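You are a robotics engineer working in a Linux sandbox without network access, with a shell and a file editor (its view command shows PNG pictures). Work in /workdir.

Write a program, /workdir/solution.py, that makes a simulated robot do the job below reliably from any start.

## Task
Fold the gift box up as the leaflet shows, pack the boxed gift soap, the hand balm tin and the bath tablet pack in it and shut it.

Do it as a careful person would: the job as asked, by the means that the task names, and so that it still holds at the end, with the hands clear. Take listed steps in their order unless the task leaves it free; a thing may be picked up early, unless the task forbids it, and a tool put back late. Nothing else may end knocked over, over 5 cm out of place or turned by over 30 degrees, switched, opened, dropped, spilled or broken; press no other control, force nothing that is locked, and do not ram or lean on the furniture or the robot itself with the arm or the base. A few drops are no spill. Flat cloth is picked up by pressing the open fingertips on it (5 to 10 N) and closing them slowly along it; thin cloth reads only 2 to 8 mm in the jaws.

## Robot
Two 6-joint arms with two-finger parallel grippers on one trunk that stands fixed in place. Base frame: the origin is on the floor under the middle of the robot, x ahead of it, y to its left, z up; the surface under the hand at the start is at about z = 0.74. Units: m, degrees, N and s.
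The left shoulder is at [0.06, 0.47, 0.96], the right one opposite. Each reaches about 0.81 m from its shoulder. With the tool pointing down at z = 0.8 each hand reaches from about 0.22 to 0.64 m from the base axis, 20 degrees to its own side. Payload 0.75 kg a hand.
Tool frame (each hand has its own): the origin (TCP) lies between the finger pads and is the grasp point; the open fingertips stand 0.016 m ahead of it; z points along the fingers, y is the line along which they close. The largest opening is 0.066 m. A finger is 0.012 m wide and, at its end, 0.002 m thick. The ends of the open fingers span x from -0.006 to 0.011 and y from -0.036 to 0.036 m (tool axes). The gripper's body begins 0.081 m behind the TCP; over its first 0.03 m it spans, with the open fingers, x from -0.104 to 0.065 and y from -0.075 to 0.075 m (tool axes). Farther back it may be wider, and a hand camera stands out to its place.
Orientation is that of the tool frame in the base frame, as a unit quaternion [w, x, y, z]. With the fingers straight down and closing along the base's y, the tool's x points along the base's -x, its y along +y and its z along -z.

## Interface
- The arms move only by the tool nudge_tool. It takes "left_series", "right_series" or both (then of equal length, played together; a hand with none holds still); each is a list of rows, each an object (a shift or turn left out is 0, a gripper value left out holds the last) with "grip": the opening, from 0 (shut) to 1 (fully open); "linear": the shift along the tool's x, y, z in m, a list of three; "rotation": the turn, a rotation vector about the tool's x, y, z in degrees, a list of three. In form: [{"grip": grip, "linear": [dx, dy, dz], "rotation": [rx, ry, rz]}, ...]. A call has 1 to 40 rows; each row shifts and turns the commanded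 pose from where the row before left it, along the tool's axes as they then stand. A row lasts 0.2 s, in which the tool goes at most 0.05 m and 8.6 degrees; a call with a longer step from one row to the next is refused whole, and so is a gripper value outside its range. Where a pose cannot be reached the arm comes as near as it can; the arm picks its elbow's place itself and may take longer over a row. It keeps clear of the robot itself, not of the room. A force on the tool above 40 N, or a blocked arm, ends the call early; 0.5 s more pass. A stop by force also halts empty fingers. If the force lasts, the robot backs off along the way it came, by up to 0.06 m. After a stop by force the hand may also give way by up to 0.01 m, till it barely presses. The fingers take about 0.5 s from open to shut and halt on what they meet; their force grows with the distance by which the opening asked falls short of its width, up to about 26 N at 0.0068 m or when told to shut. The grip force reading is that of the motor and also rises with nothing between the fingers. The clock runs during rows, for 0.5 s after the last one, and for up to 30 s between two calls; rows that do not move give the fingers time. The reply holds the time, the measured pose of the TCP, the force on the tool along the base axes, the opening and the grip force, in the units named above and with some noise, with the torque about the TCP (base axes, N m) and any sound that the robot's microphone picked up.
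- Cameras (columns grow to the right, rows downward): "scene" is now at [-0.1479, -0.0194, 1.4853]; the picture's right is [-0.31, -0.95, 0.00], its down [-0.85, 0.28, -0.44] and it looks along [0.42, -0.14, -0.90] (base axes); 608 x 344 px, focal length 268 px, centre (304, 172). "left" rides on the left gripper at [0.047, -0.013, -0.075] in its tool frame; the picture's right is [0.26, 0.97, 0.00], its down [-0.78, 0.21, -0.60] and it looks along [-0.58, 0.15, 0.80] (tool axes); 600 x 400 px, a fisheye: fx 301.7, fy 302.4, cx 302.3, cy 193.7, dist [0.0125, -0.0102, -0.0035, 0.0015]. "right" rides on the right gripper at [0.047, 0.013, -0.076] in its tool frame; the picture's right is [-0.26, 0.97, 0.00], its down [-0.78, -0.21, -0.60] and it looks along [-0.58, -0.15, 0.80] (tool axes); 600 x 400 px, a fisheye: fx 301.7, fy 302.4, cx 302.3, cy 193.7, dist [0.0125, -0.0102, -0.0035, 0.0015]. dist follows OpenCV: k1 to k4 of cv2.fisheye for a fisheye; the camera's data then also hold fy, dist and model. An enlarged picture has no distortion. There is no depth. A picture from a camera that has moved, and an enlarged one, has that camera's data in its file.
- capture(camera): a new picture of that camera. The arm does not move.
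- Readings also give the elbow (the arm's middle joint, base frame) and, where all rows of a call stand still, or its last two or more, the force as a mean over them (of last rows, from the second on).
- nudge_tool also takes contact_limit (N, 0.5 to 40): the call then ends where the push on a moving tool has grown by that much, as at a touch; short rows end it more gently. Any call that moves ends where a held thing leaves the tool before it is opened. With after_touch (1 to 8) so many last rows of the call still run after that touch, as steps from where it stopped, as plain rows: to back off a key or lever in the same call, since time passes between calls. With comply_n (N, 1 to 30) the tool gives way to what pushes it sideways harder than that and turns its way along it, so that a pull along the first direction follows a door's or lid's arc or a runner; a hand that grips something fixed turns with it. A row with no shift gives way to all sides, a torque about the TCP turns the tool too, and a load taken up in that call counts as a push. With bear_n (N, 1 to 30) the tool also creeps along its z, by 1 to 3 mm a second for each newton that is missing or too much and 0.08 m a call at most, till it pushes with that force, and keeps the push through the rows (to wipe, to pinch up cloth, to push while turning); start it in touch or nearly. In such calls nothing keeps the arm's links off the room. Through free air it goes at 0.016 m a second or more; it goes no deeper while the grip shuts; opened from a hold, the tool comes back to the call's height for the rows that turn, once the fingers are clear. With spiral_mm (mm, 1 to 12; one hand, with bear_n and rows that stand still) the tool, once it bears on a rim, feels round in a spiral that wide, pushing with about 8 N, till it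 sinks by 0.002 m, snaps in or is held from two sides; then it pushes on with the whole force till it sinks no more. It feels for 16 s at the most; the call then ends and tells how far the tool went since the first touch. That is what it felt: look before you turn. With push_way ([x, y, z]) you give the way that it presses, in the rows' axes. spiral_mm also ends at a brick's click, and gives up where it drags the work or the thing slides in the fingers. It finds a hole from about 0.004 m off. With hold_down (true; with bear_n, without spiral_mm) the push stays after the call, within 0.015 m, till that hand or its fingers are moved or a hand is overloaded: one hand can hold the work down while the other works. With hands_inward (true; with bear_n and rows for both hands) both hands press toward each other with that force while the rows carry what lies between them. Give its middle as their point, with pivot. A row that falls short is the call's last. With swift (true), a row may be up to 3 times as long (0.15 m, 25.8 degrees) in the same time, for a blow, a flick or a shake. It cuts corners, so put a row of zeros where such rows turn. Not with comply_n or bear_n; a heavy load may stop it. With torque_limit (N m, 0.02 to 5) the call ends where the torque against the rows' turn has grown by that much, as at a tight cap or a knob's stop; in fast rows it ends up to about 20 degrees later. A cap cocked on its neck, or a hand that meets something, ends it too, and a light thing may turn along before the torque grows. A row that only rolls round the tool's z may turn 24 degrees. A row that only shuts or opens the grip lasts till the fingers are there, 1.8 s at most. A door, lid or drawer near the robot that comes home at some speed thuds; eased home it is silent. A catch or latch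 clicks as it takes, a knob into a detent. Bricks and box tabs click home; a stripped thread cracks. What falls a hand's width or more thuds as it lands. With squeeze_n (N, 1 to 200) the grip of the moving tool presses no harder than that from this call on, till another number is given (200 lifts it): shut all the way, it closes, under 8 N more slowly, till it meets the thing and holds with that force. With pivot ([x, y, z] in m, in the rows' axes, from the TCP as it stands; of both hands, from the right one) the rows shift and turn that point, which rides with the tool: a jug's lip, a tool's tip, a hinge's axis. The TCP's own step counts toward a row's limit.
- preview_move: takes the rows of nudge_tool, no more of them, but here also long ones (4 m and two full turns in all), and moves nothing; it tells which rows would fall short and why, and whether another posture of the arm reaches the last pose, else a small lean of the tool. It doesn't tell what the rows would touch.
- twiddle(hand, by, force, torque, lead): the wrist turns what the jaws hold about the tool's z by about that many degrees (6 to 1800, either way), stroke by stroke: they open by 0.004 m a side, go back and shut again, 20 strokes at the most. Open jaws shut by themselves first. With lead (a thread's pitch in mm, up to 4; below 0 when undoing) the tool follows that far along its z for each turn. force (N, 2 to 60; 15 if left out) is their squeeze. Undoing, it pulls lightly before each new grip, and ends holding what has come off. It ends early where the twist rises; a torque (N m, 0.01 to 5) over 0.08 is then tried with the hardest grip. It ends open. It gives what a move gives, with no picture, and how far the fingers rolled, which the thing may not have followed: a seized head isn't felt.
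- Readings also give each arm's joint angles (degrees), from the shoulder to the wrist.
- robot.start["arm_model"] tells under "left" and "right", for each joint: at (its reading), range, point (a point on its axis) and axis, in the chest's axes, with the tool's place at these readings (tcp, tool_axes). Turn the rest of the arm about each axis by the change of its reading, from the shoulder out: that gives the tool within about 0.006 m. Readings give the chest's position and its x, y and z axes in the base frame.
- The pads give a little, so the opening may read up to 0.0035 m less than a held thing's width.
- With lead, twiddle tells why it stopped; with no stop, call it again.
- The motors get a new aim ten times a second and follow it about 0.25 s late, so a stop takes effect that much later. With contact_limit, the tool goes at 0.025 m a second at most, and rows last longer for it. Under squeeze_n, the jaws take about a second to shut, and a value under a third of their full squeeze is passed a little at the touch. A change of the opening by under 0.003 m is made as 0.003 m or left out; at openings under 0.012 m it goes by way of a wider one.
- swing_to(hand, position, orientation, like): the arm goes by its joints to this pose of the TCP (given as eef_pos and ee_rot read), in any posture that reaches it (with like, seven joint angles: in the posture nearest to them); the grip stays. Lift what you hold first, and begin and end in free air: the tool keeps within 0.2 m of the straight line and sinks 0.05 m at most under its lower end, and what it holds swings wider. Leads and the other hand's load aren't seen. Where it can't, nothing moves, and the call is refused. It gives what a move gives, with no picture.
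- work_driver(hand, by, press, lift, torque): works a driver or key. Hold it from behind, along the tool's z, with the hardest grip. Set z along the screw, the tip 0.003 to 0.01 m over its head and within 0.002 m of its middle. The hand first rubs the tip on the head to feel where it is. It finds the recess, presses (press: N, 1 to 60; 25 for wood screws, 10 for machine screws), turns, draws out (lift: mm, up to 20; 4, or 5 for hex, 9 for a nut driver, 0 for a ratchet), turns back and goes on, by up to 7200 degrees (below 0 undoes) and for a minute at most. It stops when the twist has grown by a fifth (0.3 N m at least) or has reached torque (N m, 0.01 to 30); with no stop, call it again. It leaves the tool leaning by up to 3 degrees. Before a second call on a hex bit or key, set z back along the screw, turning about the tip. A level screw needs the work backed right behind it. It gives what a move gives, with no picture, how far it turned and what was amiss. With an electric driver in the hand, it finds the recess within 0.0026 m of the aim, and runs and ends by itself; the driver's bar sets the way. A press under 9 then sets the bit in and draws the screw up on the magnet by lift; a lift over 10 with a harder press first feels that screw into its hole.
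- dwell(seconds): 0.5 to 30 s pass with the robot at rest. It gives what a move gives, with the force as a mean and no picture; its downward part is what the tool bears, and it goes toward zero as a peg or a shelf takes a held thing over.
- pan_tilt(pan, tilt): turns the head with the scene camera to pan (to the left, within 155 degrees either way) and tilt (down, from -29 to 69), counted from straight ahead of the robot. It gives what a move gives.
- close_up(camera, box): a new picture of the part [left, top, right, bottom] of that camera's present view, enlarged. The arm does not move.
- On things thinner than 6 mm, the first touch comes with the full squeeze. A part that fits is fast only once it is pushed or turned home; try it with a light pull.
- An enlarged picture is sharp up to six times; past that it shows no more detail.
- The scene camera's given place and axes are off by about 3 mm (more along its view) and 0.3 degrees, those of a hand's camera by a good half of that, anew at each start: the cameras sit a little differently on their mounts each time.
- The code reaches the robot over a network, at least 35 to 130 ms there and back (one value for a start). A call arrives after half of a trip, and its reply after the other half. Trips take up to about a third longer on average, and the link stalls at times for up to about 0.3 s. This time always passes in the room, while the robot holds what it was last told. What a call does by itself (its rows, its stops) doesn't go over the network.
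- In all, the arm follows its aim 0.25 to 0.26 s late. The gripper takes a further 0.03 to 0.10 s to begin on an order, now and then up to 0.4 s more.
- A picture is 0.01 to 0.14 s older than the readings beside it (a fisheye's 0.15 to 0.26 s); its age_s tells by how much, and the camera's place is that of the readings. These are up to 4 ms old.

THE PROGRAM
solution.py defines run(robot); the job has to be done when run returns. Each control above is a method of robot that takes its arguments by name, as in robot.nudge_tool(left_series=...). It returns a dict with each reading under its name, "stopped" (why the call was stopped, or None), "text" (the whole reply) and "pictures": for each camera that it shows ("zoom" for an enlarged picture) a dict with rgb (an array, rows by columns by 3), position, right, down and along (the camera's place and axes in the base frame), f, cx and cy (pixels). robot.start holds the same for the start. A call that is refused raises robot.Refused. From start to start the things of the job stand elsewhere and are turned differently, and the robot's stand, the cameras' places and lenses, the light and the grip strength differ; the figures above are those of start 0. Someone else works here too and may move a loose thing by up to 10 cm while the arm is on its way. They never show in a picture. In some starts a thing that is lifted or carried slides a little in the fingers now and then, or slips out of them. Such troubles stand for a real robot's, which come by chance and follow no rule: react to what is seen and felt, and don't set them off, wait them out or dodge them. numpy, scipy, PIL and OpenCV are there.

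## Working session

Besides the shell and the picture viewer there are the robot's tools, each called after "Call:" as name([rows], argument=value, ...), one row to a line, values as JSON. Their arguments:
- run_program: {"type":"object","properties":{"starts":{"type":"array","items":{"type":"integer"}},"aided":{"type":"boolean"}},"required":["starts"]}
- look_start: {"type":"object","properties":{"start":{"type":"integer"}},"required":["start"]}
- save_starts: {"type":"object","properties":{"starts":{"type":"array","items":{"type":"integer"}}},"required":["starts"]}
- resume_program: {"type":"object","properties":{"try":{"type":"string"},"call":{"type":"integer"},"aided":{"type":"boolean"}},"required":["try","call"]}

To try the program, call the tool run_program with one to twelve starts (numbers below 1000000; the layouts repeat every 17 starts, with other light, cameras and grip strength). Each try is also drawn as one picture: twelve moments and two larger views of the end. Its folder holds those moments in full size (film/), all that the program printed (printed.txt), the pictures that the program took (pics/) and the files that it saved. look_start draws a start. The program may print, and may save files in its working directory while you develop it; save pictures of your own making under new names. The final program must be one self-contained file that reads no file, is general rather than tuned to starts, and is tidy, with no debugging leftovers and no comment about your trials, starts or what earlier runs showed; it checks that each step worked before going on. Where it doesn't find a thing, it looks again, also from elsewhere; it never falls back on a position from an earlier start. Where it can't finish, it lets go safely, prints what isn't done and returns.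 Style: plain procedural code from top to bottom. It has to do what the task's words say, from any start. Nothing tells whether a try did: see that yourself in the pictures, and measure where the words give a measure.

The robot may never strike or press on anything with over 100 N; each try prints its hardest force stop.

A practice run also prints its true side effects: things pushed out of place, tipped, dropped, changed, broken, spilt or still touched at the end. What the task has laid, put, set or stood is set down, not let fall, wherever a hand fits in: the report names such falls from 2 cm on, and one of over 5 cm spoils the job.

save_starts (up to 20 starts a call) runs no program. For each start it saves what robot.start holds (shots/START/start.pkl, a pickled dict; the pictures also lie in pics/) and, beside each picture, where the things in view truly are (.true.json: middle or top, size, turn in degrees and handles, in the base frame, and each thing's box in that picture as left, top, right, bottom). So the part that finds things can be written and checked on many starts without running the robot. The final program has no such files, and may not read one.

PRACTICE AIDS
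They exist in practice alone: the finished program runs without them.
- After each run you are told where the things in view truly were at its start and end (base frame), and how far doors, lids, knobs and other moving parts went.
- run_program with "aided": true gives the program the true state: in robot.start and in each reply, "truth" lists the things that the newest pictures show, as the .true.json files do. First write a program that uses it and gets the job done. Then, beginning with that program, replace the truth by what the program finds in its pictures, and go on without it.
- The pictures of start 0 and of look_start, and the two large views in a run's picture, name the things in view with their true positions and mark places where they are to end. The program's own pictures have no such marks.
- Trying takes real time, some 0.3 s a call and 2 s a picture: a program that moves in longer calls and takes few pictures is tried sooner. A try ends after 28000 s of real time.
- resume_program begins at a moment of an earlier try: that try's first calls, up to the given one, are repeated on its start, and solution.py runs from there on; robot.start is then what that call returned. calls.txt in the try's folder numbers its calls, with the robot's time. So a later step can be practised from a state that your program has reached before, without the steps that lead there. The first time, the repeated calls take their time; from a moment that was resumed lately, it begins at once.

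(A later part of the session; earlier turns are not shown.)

View /workdir/tmp/s1.png

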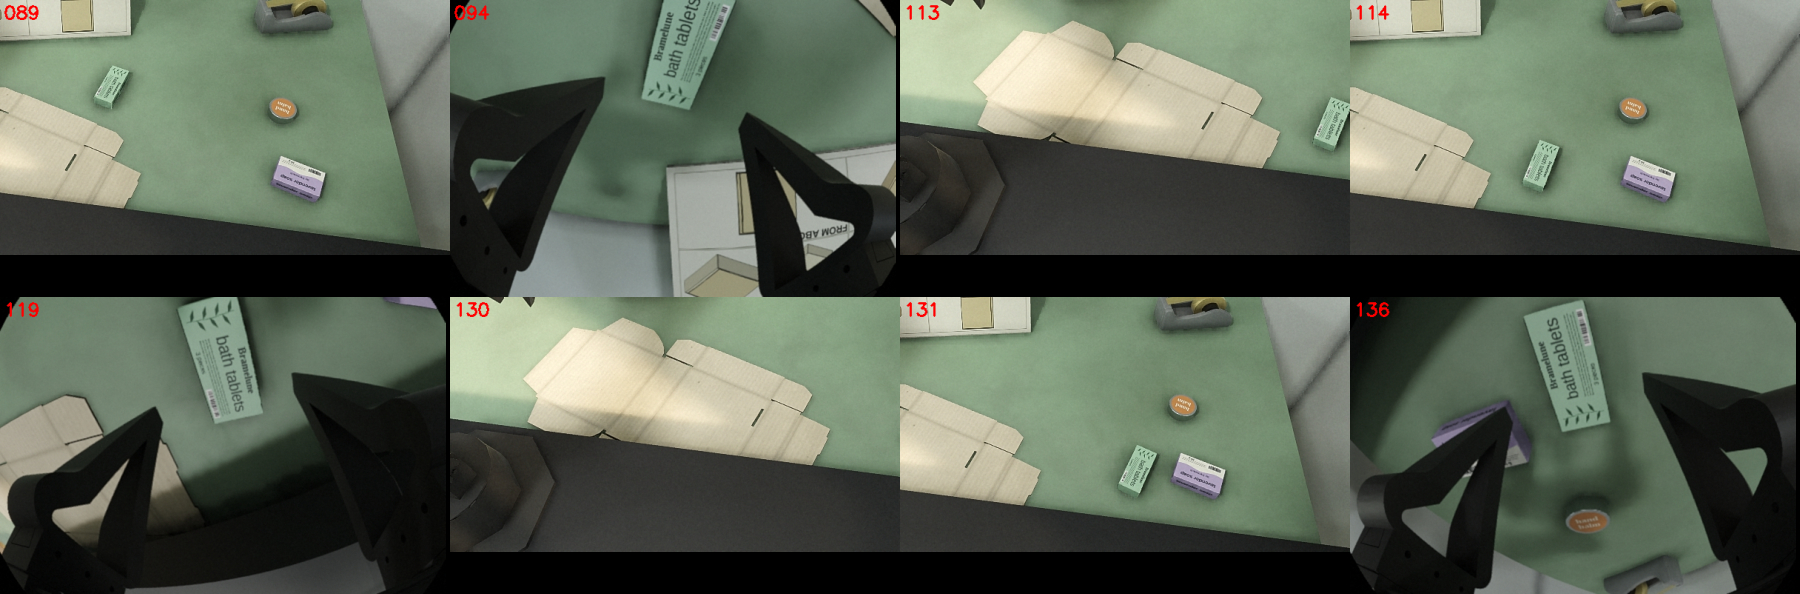

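View /workdir/tmp/s2.png

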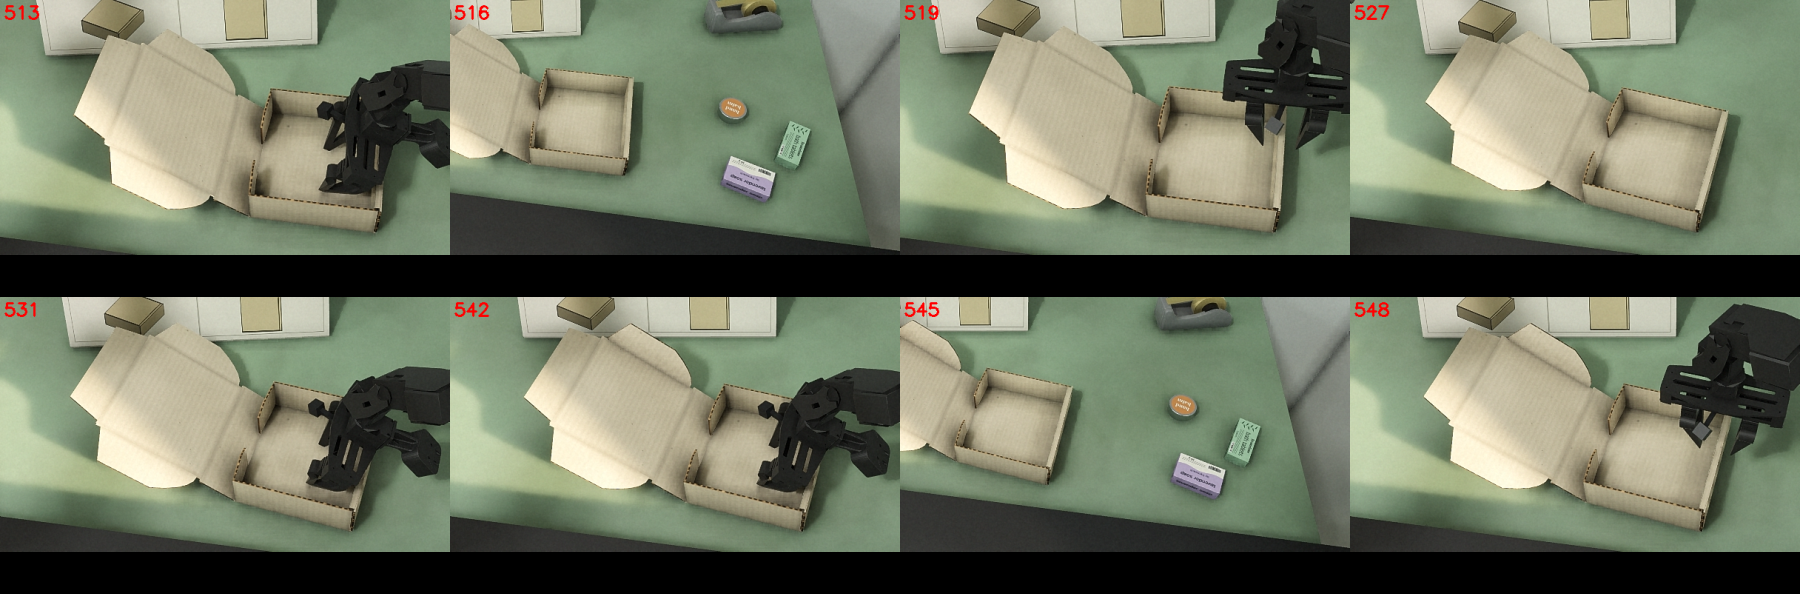

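View /workdir/tmp/s3.png

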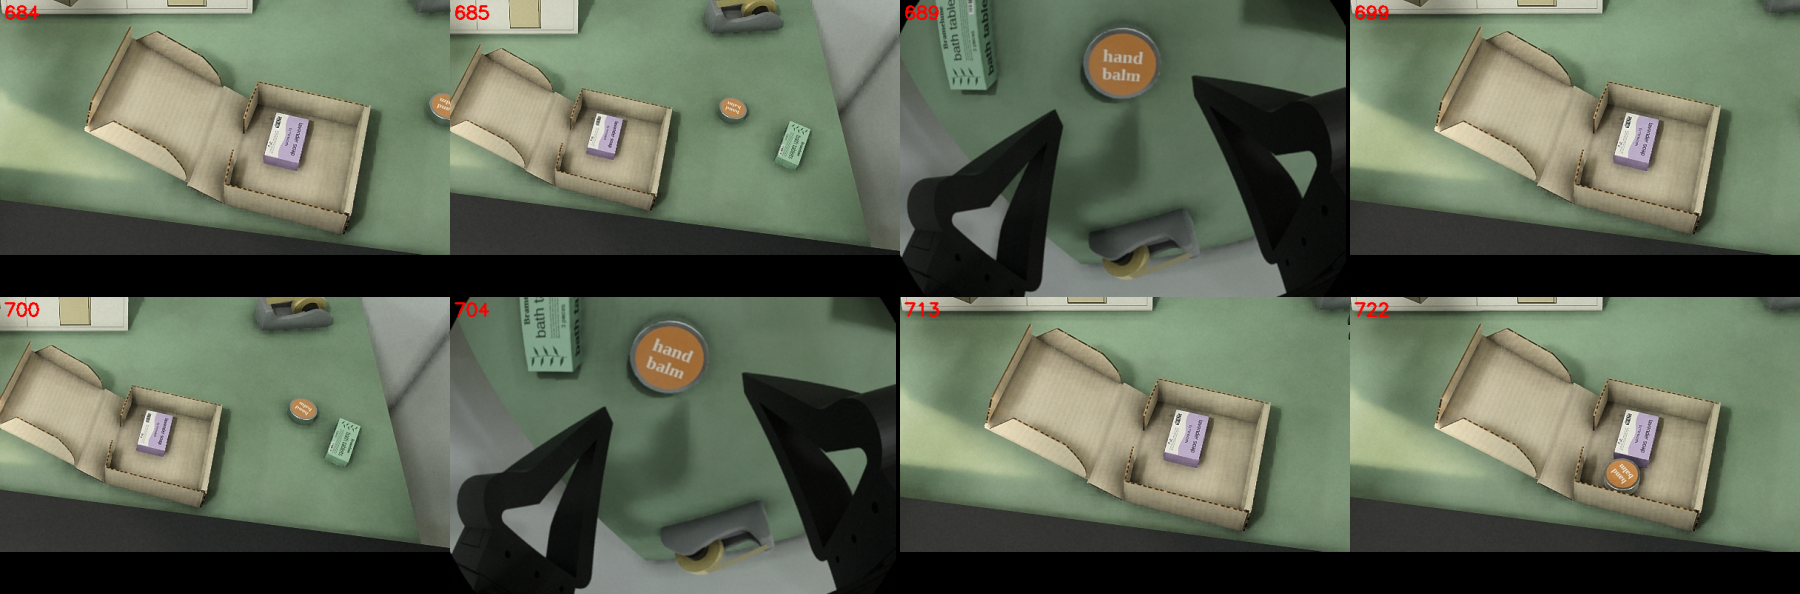

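```bash
cd /workdir && sed -n 1010,1500p solution.py
```

```text
    spin, middle, least = rz(place[2]), np.array([place[0], place[1], TABLE]), ROOMY
    for hand, tip, axes in poses:
        if least <= enough:
            break
        tip, axes = middle + spin @ tip / 1000, spin @ axes
        least = min(least, leeway(hand, tip, axes))
        fingers = tip + HAND_BODY[[0, 12]] @ axes.T
        if tip[2] < TABLE + 0.012:
            least = min([least, room_at('table', fingers).min() + 8]
                        + [gift_distance(gift, fingers).min() - 6 for gift in loose_gifts()])
    return least


def best_place(poses, yaws=range(-20, 21, 4)):
    """(leeway, place) of the place where the box should lie for these poses."""
    def free_around(x, y, yaw):
        points = [x, y, TABLE] + outline @ rz(yaw).T
        return min([clearance(points) + 8] + [gift_distance(gift, points).min() - 10 for gift in loose_gifts()])

    here, outline = box_place(), (box_outline(BOX) - at(0, 0, 0)) @ rz(BOX['yaw'])
    places = np.stack(np.meshgrid(np.arange(0.29, 0.46, 0.01), np.arange(-0.07, 0.17, 0.01), yaws), -1).reshape(-1, 3)
    costs = np.linalg.norm((places - here) * [40, 40, 0.08], axis=1) + 0.2 * np.abs(places[:, 2])
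    best_score, best, tight = -np.inf, (-100.0, here), min(free_around(*here) - 3, 12)
    for k in np.argsort(costs):
        enough = best_score + costs[k]
        if ROOMY <= enough:
            break
        least = free_around(*places[k])
        if least > enough:
            least = min(least, box_leeway(places[k], poses, enough))
        if least > enough and all(free_around(*on_the_way) > tight for on_the_way in np.linspace(here, places[k], 8)):
            best_score, best = least - costs[k], (least, places[k])
    return best


# ---------------------------------------------------------------- following the box
def edge_samples():
    """Points along the panels' edges: the panel's number, the point, the way out and whether the card is cut there."""
    def on_hinge(name, point):
        _, through, axis, _ = PANELS[name]
        return abs((point - through) @ np.array(axis)[::-1]) < 0.6

    rows = []
    for number, (name, (_, _, _, outline)) in enumerate(PANELS.items()):
        children = [child for child in PANELS if PANELS[child][0] == name]
        for a, b in zip(np.array(outline, float), np.roll(np.array(outline, float), -1, 0)):
            count = round(np.linalg.norm(b - a) / 5)
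            for point in (a + (b - a) * (k + 0.5) / count for k in range(count)):
                if not any(on_hinge(child, point) for child in children):
                    rows.append((number, [*point, 0], unit([(b - a)[1], -(b - a)[0], 0]), not on_hinge(name, point)))
    return [np.array(column) for column in zip(*rows)]


def panel_stencils():
    stencils = np.zeros((len(PANELS), 700, 700), np.uint8)
    for stencil, (_, _, _, outline) in zip(stencils, PANELS.values()):
        cv2.fillPoly(stencil, [np.round(np.array(outline) + 350).astype(np.int32)], 1)
    return stencils.astype(bool)


EDGE_PANEL, EDGE_POINT, EDGE_OUT, EDGE_CUT = edge_samples()
STENCILS = panel_stencils()
PLACE = ('x', 'y', 'yaw')
FOLDS = {name: (-70, 135, 2) if 'ear' in name else (0, 95, 1) if name in ('front', 'back', 'lid') else (0, 135, 2)
         for name in PANELS if name not in ('floor', 'top', 'inner')}    # the angles at which each is sought


def box_view(view):
    """Add where nothing dark hides the box, and where card (1) or table (-1) shows in front of the table."""
    table_light, table_green, _ = view_table(view)
    lit = cv2.morphologyEx(np.uint8(view['light'] > table_light - 0.85), cv2.MORPH_CLOSE, np.ones((5, 5), np.uint8))
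    place, axes = pose = camera_pose(view)
    rows, columns = np.indices(lit.shape)
    rays = np.dstack([columns - view['cx'], rows - view['cy'], np.full(lit.shape, view['f'])]) @ axes.T
    ground = place + rays * (TABLE - place[2]) / np.minimum(rays[..., 2:], -1)
    on_table = room_at('table', ground.reshape(-1, 3)).reshape(lit.shape) > 2
    return dict(view, pose=pose, card=np.clip((table_green - 0.08 - view['green']) / 0.05, -1, 1) * lit * on_table,
                lit=cv2.erode(lit, np.ones((5, 5), np.uint8)).astype(np.float32))


def silhouette(view, box):
    mask = np.zeros(view['card'].shape, np.uint8)
    for corners in panel_corners(box).values():
        cv2.fillPoly(mask, [np.round(project(view, corners, view['pose']) * 16).astype(np.int32)], 1, shift=4)
    return mask


def covered_card(view, box):
    """By how much the box's silhouette covers more card than table."""
    return view['card'][silhouette(view, box) > 0].sum() * (900 / view['f']) ** 2 / 50


def edges_in_space(box):
    spins, shifts = (np.array(part) for part in zip(*panel_frames(box).values()))
    return spins, shifts, np.einsum('nij,nj->ni', spins[EDGE_PANEL], EDGE_POINT) + shifts[EDGE_PANEL]


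def edge_profiles(view, box, offsets):
    """The edges in sight, as indices, pixels and ways out, and how much speaks for each at these offsets: a step from
    card to table at the silhouette, and a brown line where a cut faces the camera."""
    spins, shifts, points = edges_in_space(box)
    out, face, eye = np.einsum('nij,nj->ni', spins[EDGE_PANEL], EDGE_OUT), spins[EDGE_PANEL, :, 2], view['pose'][0]
    near, far = (points + 0.5 * out - shifts[:, None]) @ spins * 1e6, (eye - shifts[:, None]) @ spins * 1e6
    share = near[..., 2:] / (near[..., 2:] - far[..., 2:] + 1e-9)
    i, j = np.clip(near + share * (far - near) + 350.5, 0, 699).astype(int).transpose(2, 0, 1)[:2]
    hidden = np.any(STENCILS[np.arange(len(PANELS))[:, None], j, i] & (share[..., 0] > 0.004), axis=0)
    pixels, ahead, beside, above = project(view, points + np.array([0 * out, out, 1000 * np.cross(out, face), face]),
                                           view['pose'])
    across = (beside - pixels)[:, ::-1] * [1, -1]
    across *= np.sign(np.sum(across * (ahead - pixels), 1, keepdims=True)) / (np.hypot(*across.T)[:, None] + 1e-9)
    half = CARD / 2 * (np.abs(np.sum(across * (above - pixels), 1)) + ~EDGE_CUT * np.sum(across * (ahead - pixels), 1))
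    outside = (pixels + across * (half[:, None] + 3))[None]
    outer = (sample(silhouette(view, box), outside)[0] == 0) & (np.abs(sample(view['card'], outside)[0]) > 0)
    cut = EDGE_CUT & (half > 0.6) & (np.sum(out * (eye - points), 1) > 0)
    seen = np.flatnonzero((outer | cut) & ~hidden & (sample(view['lit'], pixels[None])[0] > 0.5))
    if not len(seen):
        return seen, pixels[seen], across[seen], np.zeros((0, len(offsets)))
    pixels, across, half, outer, cut = (part[seen, None] for part in (pixels, across, half, outer, cut))

    def read(name, beyond):
        return np.nan_to_num(sample(view[name], pixels + across * (offsets + beyond)[..., None]))

    step = np.tanh(sum(read('red', half - d) - read('red', half + d) for d in (0.7, 2.5)) / 0.25)
    brown = read('red', 0) - np.maximum(read('red', -half - 2), read('red', half + 2))
    dark = np.minimum(read('light', -half - 2), read('light', half + 2)) - read('light', 0)
    ridge = np.tanh(20 * np.maximum(brown, 0) + 2 * np.maximum(dark, 0))
    return seen, pixels[:, 0], across[:, 0], outer * (np.maximum(step, 0) - 0.35) + cut * (ridge - 0.2 * half)


def edge_support(view, box):
    """The panel's number and the support for each edge point in sight."""
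    seen, _, _, shown = edge_profiles(view, box, np.array([-1.5, 0, 1.5]))
    return EDGE_PANEL[seen], shown.max(1, initial=-1)


def agreement(view, box):
    return covered_card(view, box) + 1.5 * edge_support(view, box)[1].sum()


def shift_onto_card(view, box):
    """Move and turn the box, in ever smaller steps, as long as it covers the card better."""
    best = covered_card(view, box)
    for step in (0.016, 0.008, 0.004):
        for _ in range(20):
            tried = [dict(box, x=box['x'] + step * i, y=box['y'] + step * j, yaw=box['yaw'] + 300 * step * k)
                     for i, j, k in np.vstack([np.eye(3), -np.eye(3), (0.5, 0, 1), (-0.5, 0, -1)])]
            scores = [covered_card(view, other) for other in tried]
            if max(scores) <= best + 1:
                break
            best, box = max(scores), tried[int(np.argmax(scores))]
    return box


def free_folds(box):
    """The folds that the rolled front wall or the lid, pushed over, does not hold."""
    held = ('left', 'right', 'front', 'left front ear', 'right front ear') * int(box['inner'] > 80)
    held += ('back', 'left back ear', 'right back ear') * int(box['back'] > 85)
    return [name for name in FOLDS if name not in held]


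def fit_edges(view, box, moved, reaches):
    """Lay the box's edges on those in the picture; of its folds, those that were moved may change the most."""
    def misfit(values):
        points = edges_in_space(dict(box, **dict(zip(spreads, values))))[2][seen[found]]
        return np.sum((project(view, points, view['pose']) - pixels[found]) * across[found], 1) - offset[found]

    spreads = {'x': 0.02, 'y': 0.02, 'yaw': 8.0}
    spreads.update({name: 4.0 if name in moved else 1.5 if abs(box[name]) > 10 else 0.3 for name in free_folds(box)
                    if name in moved or abs(box[name]) > 1})
    centre = np.array([box[name] for name in spreads])
    for reach in reaches:
        offsets = np.arange(-reach, reach + 0.1, 0.25)
        seen, pixels, across, shown = edge_profiles(view, box, offsets)
        found, offset = shown.max(1, initial=0) > 0.1, offsets[np.argmax(shown - 0.01 * np.abs(offsets), axis=1)]
        values = least_misfit(misfit, [box[name] for name in spreads], np.array(list(spreads.values())), centre,
                              max(1.5, reach / 2.5))[0]
        box = dict(box, **dict(zip(spreads, values)))
    return box


def merit(view, box, guess):
    """The picture's agreement, less a little for each fold that is far from the guess."""
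    return agreement(view, box) - sum(min(abs(box[name] - guess[name]) / 3, 6) for name in FOLDS)


def seek_folds(view, box, names):
    """Try these folds at all angles."""
    for name in names:
        tried = [box] + [dict(box, **{name: angle}) for angle in np.arange(*FOLDS[name])]
        box = max(tried, key=lambda other: merit(view, other, box))
    return fit_edges(view, box, names, (5, 3, 3))


def fit_box(view, guess, moved):
    """(merit, box): the box's place and folds as the picture shows them, beginning with this guess."""
    moved = [name for name in free_folds(guess) if name in moved]
    box = seek_folds(view, fit_edges(view, shift_onto_card(view, guess), moved, (10, 5)), moved)
    panels, support = edge_support(view, box)
    amiss = [name for k, name in enumerate(PANELS)
             if name in free_folds(box) and np.sum(support[panels == k] < 0) > max(7, 0.55 * np.sum(panels == k))]
    box = seek_folds(view, box, amiss) if amiss else box
    return merit(view, box, guess), box


def observe(robot, *outcomes):
    """Look where the box is and how it is folded; the outcomes are angles that the last move may have left."""
    moved = [name for outcome in outcomes for name in outcome]
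    for margin in (8, 8, 45, 8, 90, 8):
        guesses = [dict(BOX, **outcome) for outcome in outcomes + ({},)]
        view = box_view(zoom(robot, np.vstack([box_outline(guess) for guess in guesses]), margin))
        box = max((fit_box(view, guess, moved) for guess in guesses), key=lambda fit: fit[0])[1]
        support = edge_support(view, box)[1]
        clear = np.sum(support > 0) > max(70, 0.7 * len(support))
        if clear and margin < 10 and np.hypot(box['x'] - BOX['x'], box['y'] - BOX['y']) < 0.025:
            return BOX.update(box)
        if np.sum(support > 0) > max(50, 0.4 * len(support)):
            BOX.update({name: box[name] for name in PLACE})
    raise Trouble('the gift box cannot be made out')


# ---------------------------------------------------------------- coming, holding and sliding
HELD = {'spot': None}


def over_box():
    """The height over the table at which the fingertips pass the box."""
    return max(box_outline(BOX)[:, 2].max() - TABLE + 0.04, 0.1)


def arrive(robot, hand, target, clear=0.1):
    """Swing to this height over a pose and come down to it."""
    over = (np.r_[target[0][:2], max(TABLE + clear, target[0][2])], target[1], target[2])
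    swing(robot, hand, *over[:2])
    move(robot, hand, over, over, target, step=0.04)


def lift(robot, hand, clear, carrying=False):
    tip, axes = goal(hand)[:2]
    move(robot, hand, (tip, axes), (np.r_[tip[:2], max(tip[2], TABLE + clear)], axes), carrying=carrying)


def leave(robot, hand, clear=0.1):
    lift(robot, hand, clear)
    swing(robot, hand, *PARK[hand])


def release(robot):
    if HELD['spot']:
        leave(robot, HOLDS[HELD['spot']][0])
    HELD['spot'] = None


def let_go(robot):
    """Open the hands, draw them back and park them; the one that holds the box down goes last."""
    for hand in sorted(HANDS, key=lambda hand: bool(HELD['spot']) and HOLDS[HELD['spot']][0] == hand):
        tip, axes = where(hand)
        if np.linalg.norm(tip - PARK[hand][0]) < 0.03:
            continue
        grip, out = min(1.0, 1000 * LAST[hand + '_opening'] / OPENING + 0.2), tip - 0.045 * axes[:, 2]
        top = max(out[2], TABLE + over_box())
        for way in ([(tip, axes, grip)] * 3, [(out, axes)], [(np.r_[out[:2], top], axes)]):
            with suppress(Trouble, robot.Refused):
                move(robot, hand, *way, step=0.015, squeeze_n=200)
        with suppress(Trouble, robot.Refused):
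            swing(robot, hand, *PARK[hand])
    HELD['spot'] = None


def press(robot, spot, force):
    """Press the card to the table with both fingertips; returns whether they have met the spot."""
    hand = HOLDS[spot][0]
    arrive(robot, hand, holding(spot, 12))
    move(robot, hand, holding(spot), holding(spot, force=force), step=0.006)
    observe(robot)
    return np.linalg.norm((where(hand)[0] - holding(spot)[0])[:2]) < 0.012


def carried_to(hand, place, share=1.0):
    """The hand's fingertips and axes when it has gone so far along with the box to this place."""
    tip, axes = goal(hand)[:2]
    x, y, yaw = box_place() + share * (place - box_place())
    spin = rz(yaw - BOX['yaw'])
    return np.array([x, y, TABLE]) + spin @ (tip - at(0, 0, 0)), spin @ axes


def slide(robot, hands, place):
    """Slide the unfinished box to this place under these hands."""
    if all([press(robot, SLIDING[hand], 12) for hand in hands]):
        count = 1 + int(max(np.linalg.norm(carried_to(hand, place)[0] - goal(hand)[0]) for hand in hands) / 0.01)
        ways = {hand: unit(carried_to(hand, place)[0] - goal(hand)[0]) for hand in hands}
        play(robot, **{hand: [pose(*carried_to(hand, place, max(k, 0) / count), None, min(2 * k + 6, 6) * way - 12 * EZ)
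                              for k in range(-2, count + 1)] for hand, way in ways.items()})
        for hand, way in ways.items():
            insist(robot, hand, way, 14, 0.003)
        BOX.update(zip(('x', 'y', 'yaw'), place))
    play(robot, **{hand: route(hand, [(where(hand)[0], goal(hand)[1], None, -8 * EZ)]) for hand in hands})
    for hand in hands:
        leave(robot, hand)


def tow(robot, place):
    """Take the finished front wall in the right hand and move the box to this place."""
    arrive(robot, 'right', towing(70, 40))
    observe(robot)
    move(robot, 'right', towing(70, 40), towing(30, 40))
    move(robot, 'right', *[towing(30, 0)] * 6, squeeze_n=12)
    move(robot, 'right', carried_to('right', place), step=0.015)
    settle(robot, 'right', 0.002)
    BOX.update(zip(('x', 'y', 'yaw'), place))
    move(robot, 'right', *[towing(30, 40)] * 3, squeeze_n=200)
    leave(robot, 'right')


def relocate(robot, poses):
    """Bring the box to a place with more room for these riding poses."""
    pressing = {hand: riding(hand, holding(spot), holding(spot, 95)) for hand, spot in SLIDING.items()}
    both = pressing['left'] + pressing['right']
    release(robot)
    find_gifts(robot)
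    if BOX['inner'] > 80:
        tow(robot, best_place(poses + riding('right', towing(30, 40), towing(100, 40)))[1])
    elif BOX['front'] > 25:
        slide(robot, ['left'], best_place(poses + pressing['left'], [BOX['yaw']])[1])
    elif box_leeway(box_place(), both) > 0:
        slide(robot, HANDS, best_place(poses + both)[1])
    else:
        hand = max(HANDS, key=lambda hand: box_leeway(box_place(), pressing[hand]))
        slide(robot, [hand], best_place(both, [BOX['yaw']])[1])
    observe(robot)


def make_room(robot, poses):
    """Move the box till there is room for these riding poses, or as much as is to be had."""
    for moves in range(6):
        now = box_leeway(box_place(), poses)
        if now >= 12 - moves or now >= best_place(poses)[0] - 4 - moves:
            return
        relocate(robot, poses)
    raise Trouble('the box could not be brought to a place with room')


def prepare(robot, spot, poses):
    """Have the box held at this spot, in a place with room for these riding poses."""
    for _ in range(3):
        make_room(robot, poses + riding(HOLDS[spot][0], holding(spot), holding(spot, 95)))
        if HELD['spot'] != spot:
            release(robot)
            HELD['spot'] = spot
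            if not press(robot, spot, 20):
                release(robot)
        if HELD['spot']:
            return
    raise Trouble('the box could not be held')


def together(robot, hand, path, force=NO_PUSH):
    """Follow a path while the other hand, which holds the card, takes up this sideways force as well."""
    tip, axes, grip, push = goal(OTHER[hand])
    braced = route(OTHER[hand], [(tip, axes, grip, rz(BOX['yaw']) @ force + EZ * push[2])])
    play(robot, **{hand: path, OTHER[hand]: braced})


# ---------------------------------------------------------------- folding one panel
def catch(robot, hand, edge, harder=0):
    """Catch a flat panel's edge with one corner of a fingertip, lift it a little by friction and roll the other
    corner under it."""
    nip = edge['nip'] + harder
    arrive(robot, hand, catching(edge, 8, 12), 0.1 + 0.002 * max(lid_slope(), 0))
    move(robot, hand, catching(edge, 8, -1), catching(edge, 8, -1, -2 * EZ), step=0.005)
    table = in_box(where(hand)[0])[2] - in_box(catching(edge, 8, 0)[0])[2]
    push = -nip * edge['out'] - EZ
    together(robot, hand, route(hand, [catching(edge, 0, table - 1), catching(edge, 0, table - 1, push)], 0.003),
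             0.4 * nip * edge['out'])
    move(robot, hand, *(catching(edge, -0.5, table, push, *how) for how in ((12, 14), (34, 14), (34, 0))), step=0.003)


def bend_side(robot, hand, name, harder, angle=158):
    """Bend a side far over and hold it there, so that it springs back to upright."""
    edge, start = EDGES[name], max(20, BOX[name] - 15)
    if BOX[name] < 35:
        catch(robot, hand, edge, harder)
    else:
        arrive(robot, hand, carrying(edge, start))
    way = [carrying(edge, a, max(0, 8 - a / 9) * (start == 20), 3, 6 + a / 45)
           for a in np.arange(start, angle - 19, 10)]
    together(robot, hand, route(hand, way, 0.01))
    move(robot, hand, carrying(edge, angle, 0, 9), step=0.008)
    for _ in range(3):
        wait(robot, 3)
        insist(robot, hand, rz(BOX['yaw']) @ (cos_sin(angle)[0] * EZ - cos_sin(angle)[1] * edge['out']), 16)
    move(robot, hand, *(carrying(edge, a) for a in np.arange(angle - 15, 64, -15)), step=0.015)
    leave(robot, hand)


def bend_ear(robot, hand, s, e, start, angle, seconds):
    """Take an ear between the loosely open jaws and swing it inward about its hinge."""
    arrive(robot, hand, forking(s, e, start, 48, back=25))
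    move(robot, hand, forking(s, e, start, 24),
         *(forking(s, e, a, np.interp(a, [-30, -5], [24, 13]), 0.7) for a in np.linspace(start, angle, 30)[1:]))
    wait(robot, seconds)
    move(robot, hand, *(forking(s, e, a, 18) for a in np.arange(angle - 10, 90, -5)), forking(s, e, 85, 36, back=18))
    leave(robot, hand)


def square_side(robot, hand, s):
    """Push a side upright, till its ears stand on the floor."""
    arrive(robot, hand, squaring(s, 108, 42))
    move(robot, hand, squaring(s, 87, 42, 2), step=0.008)
    move(robot, hand, squaring(s, 106, 42))
    leave(robot, hand)


def raise_front(robot, hand, harder):
    edge = EDGES['front']
    catch(robot, hand, edge, harder)
    way = [carrying(edge, a, max(0, 4 - a / 12), 1.5, 6 + a / 8) for a in np.arange(12, 97, 6)]
    together(robot, hand, route(hand, way, 0.012))
    move(robot, hand, *(carrying(edge, a, depth=18) for a in (90, 75, 60, 45)))
    leave(robot, hand, 0.13)


def roll_inner(robot, hand):
    """Push the leaning front wall upright and roll the inner wall over the ears."""
    end_y = min(-81.6 - 113.4 * cos_sin(BOX['front'])[0], -150)
    end_z = min(113.4 * cos_sin(BOX['front'])[1], 80)
    arrive(robot, hand, astride(end_y - 20, end_z, 25, 50), 0.14)
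    move(robot, hand, astride(end_y - 8, end_z - 22, 25, 50), astride(-140, 58, 25, 50))
    move(robot, hand, astride(-115, 78, 25, 50), astride(-85, 88, 25, 50, 2 * EY), step=0.012)
    move(robot, hand, *(rolling(a) for a in np.arange(75, -81, -7.75)), step=0.008)


def roll_again(robot, hand):
    """The same for a wall that is rolled already and has sprung open."""
    arrive(robot, hand, astride(-140, 32, 35, OPENING, finger=-EY), 0.13)
    move(robot, hand, astride(-84, 40, 35, OPENING, 3 * EY, finger=-EY), step=0.012)
    move(robot, hand, *(rolling_upright(a) for a in np.arange(5, -81, -7.7)), step=0.008)


def straddle_front(robot, hand):
    """Come down with a finger on either side of the standing front wall."""
    arrive(robot, hand, astride(-92, 70, 0, 40, finger=-EY))
    move(robot, hand, astride(-92, 25, 0, 40, finger=-EY), step=0.012)


def seat_tabs(robot, hand, squeeze):
    """Squeeze the inner wall against the front wall, then stroke it down so that its tabs find their slots."""
    def low(opening, force=0.0):
        return astride(-83.5, 9, 0, opening, -force * EZ, finger=-EY)

    move(robot, hand, astride(-84, 20, 0, 30, finger=-EY), low(32), step=0.005)
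    for _ in range(5):
        move(robot, hand, *(low(opening) for opening in (24, 24, 16, 16, 12, 12, 8, 8, 0, 0, 0)))
        if LAST[hand + '_opening'] < 0.0105:
            for force in (20, 26, 32, 38, 44):
                if len(CLICKS) < 2 and np.linalg.norm(LAST[hand + '_contact_force']) < 29:
                    move(robot, hand, low(0, force), squeeze_n=squeeze)
                    wait(robot, 1.5)
            move(robot, hand, low(0, 3))
            break
    move(robot, hand, *[astride(-92, 9, 0, 34, -3 * EZ, finger=-EY)] * 3, squeeze_n=200)
    leave(robot, hand)


def press_tabs(robot, hand, least=16):
    """Press on the inner wall's top with at least this force, and harder till both tabs have clicked."""
    arrive(robot, hand, on_front(-30, -71, 80, 0, 20))
    if not HELD['spot']:
        observe(robot)
    move(robot, hand, on_front(-30, -71, 80, 0, 20), on_front(-30, -71, 66, 0, 20))
    settle(robot, hand)
    move(robot, hand, on_front(-30, -71, 56, 0, 20, 5), step=0.004)
    for force in (16, 20, 24, 28, 32):
        move(robot, hand, *[on_front(-30, -71, 56, 0, 20, force)] * 4)
        if len(CLICKS) >= 2 and force >= least:
            break
    leave(robot, hand)


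def raise_back(robot, hand, harder):
    """Lift the lid's end, pinch it and swing it up till the back wall stands against the ears."""
    catch(robot, hand, EDGES['back'], harder)
    way = [carrying(EDGES['back'], 3, 4, 1, 6), scooping(6, 30, 8, 66, -3), scooping(9, 48, 22, 66, -1),
           scooping(24, 60, 30, 40)]
    together(robot, hand, route(hand, way, 0.012))
    move(robot, hand, scooping(28, 62, 30, 20), scooping(28, 62, 30, 8), *[scooping(28, 62, 30, 0)] * 3)
    move(robot, hand, *(scooping(a, 90 - a, 30, 0, 4) for a in np.arange(32, 97, 4)))
    wait(robot, 4)
    move(robot, hand, *(scooping(a, 90 - a, 30, 0) for a in np.arange(90, 54, -5)))
    move(robot, hand, scooping(52, 38, 30, 30), scooping(50, 38, 30, 30), scooping(50, 38, -15, 30))
    leave(robot, hand, 0.25)
```

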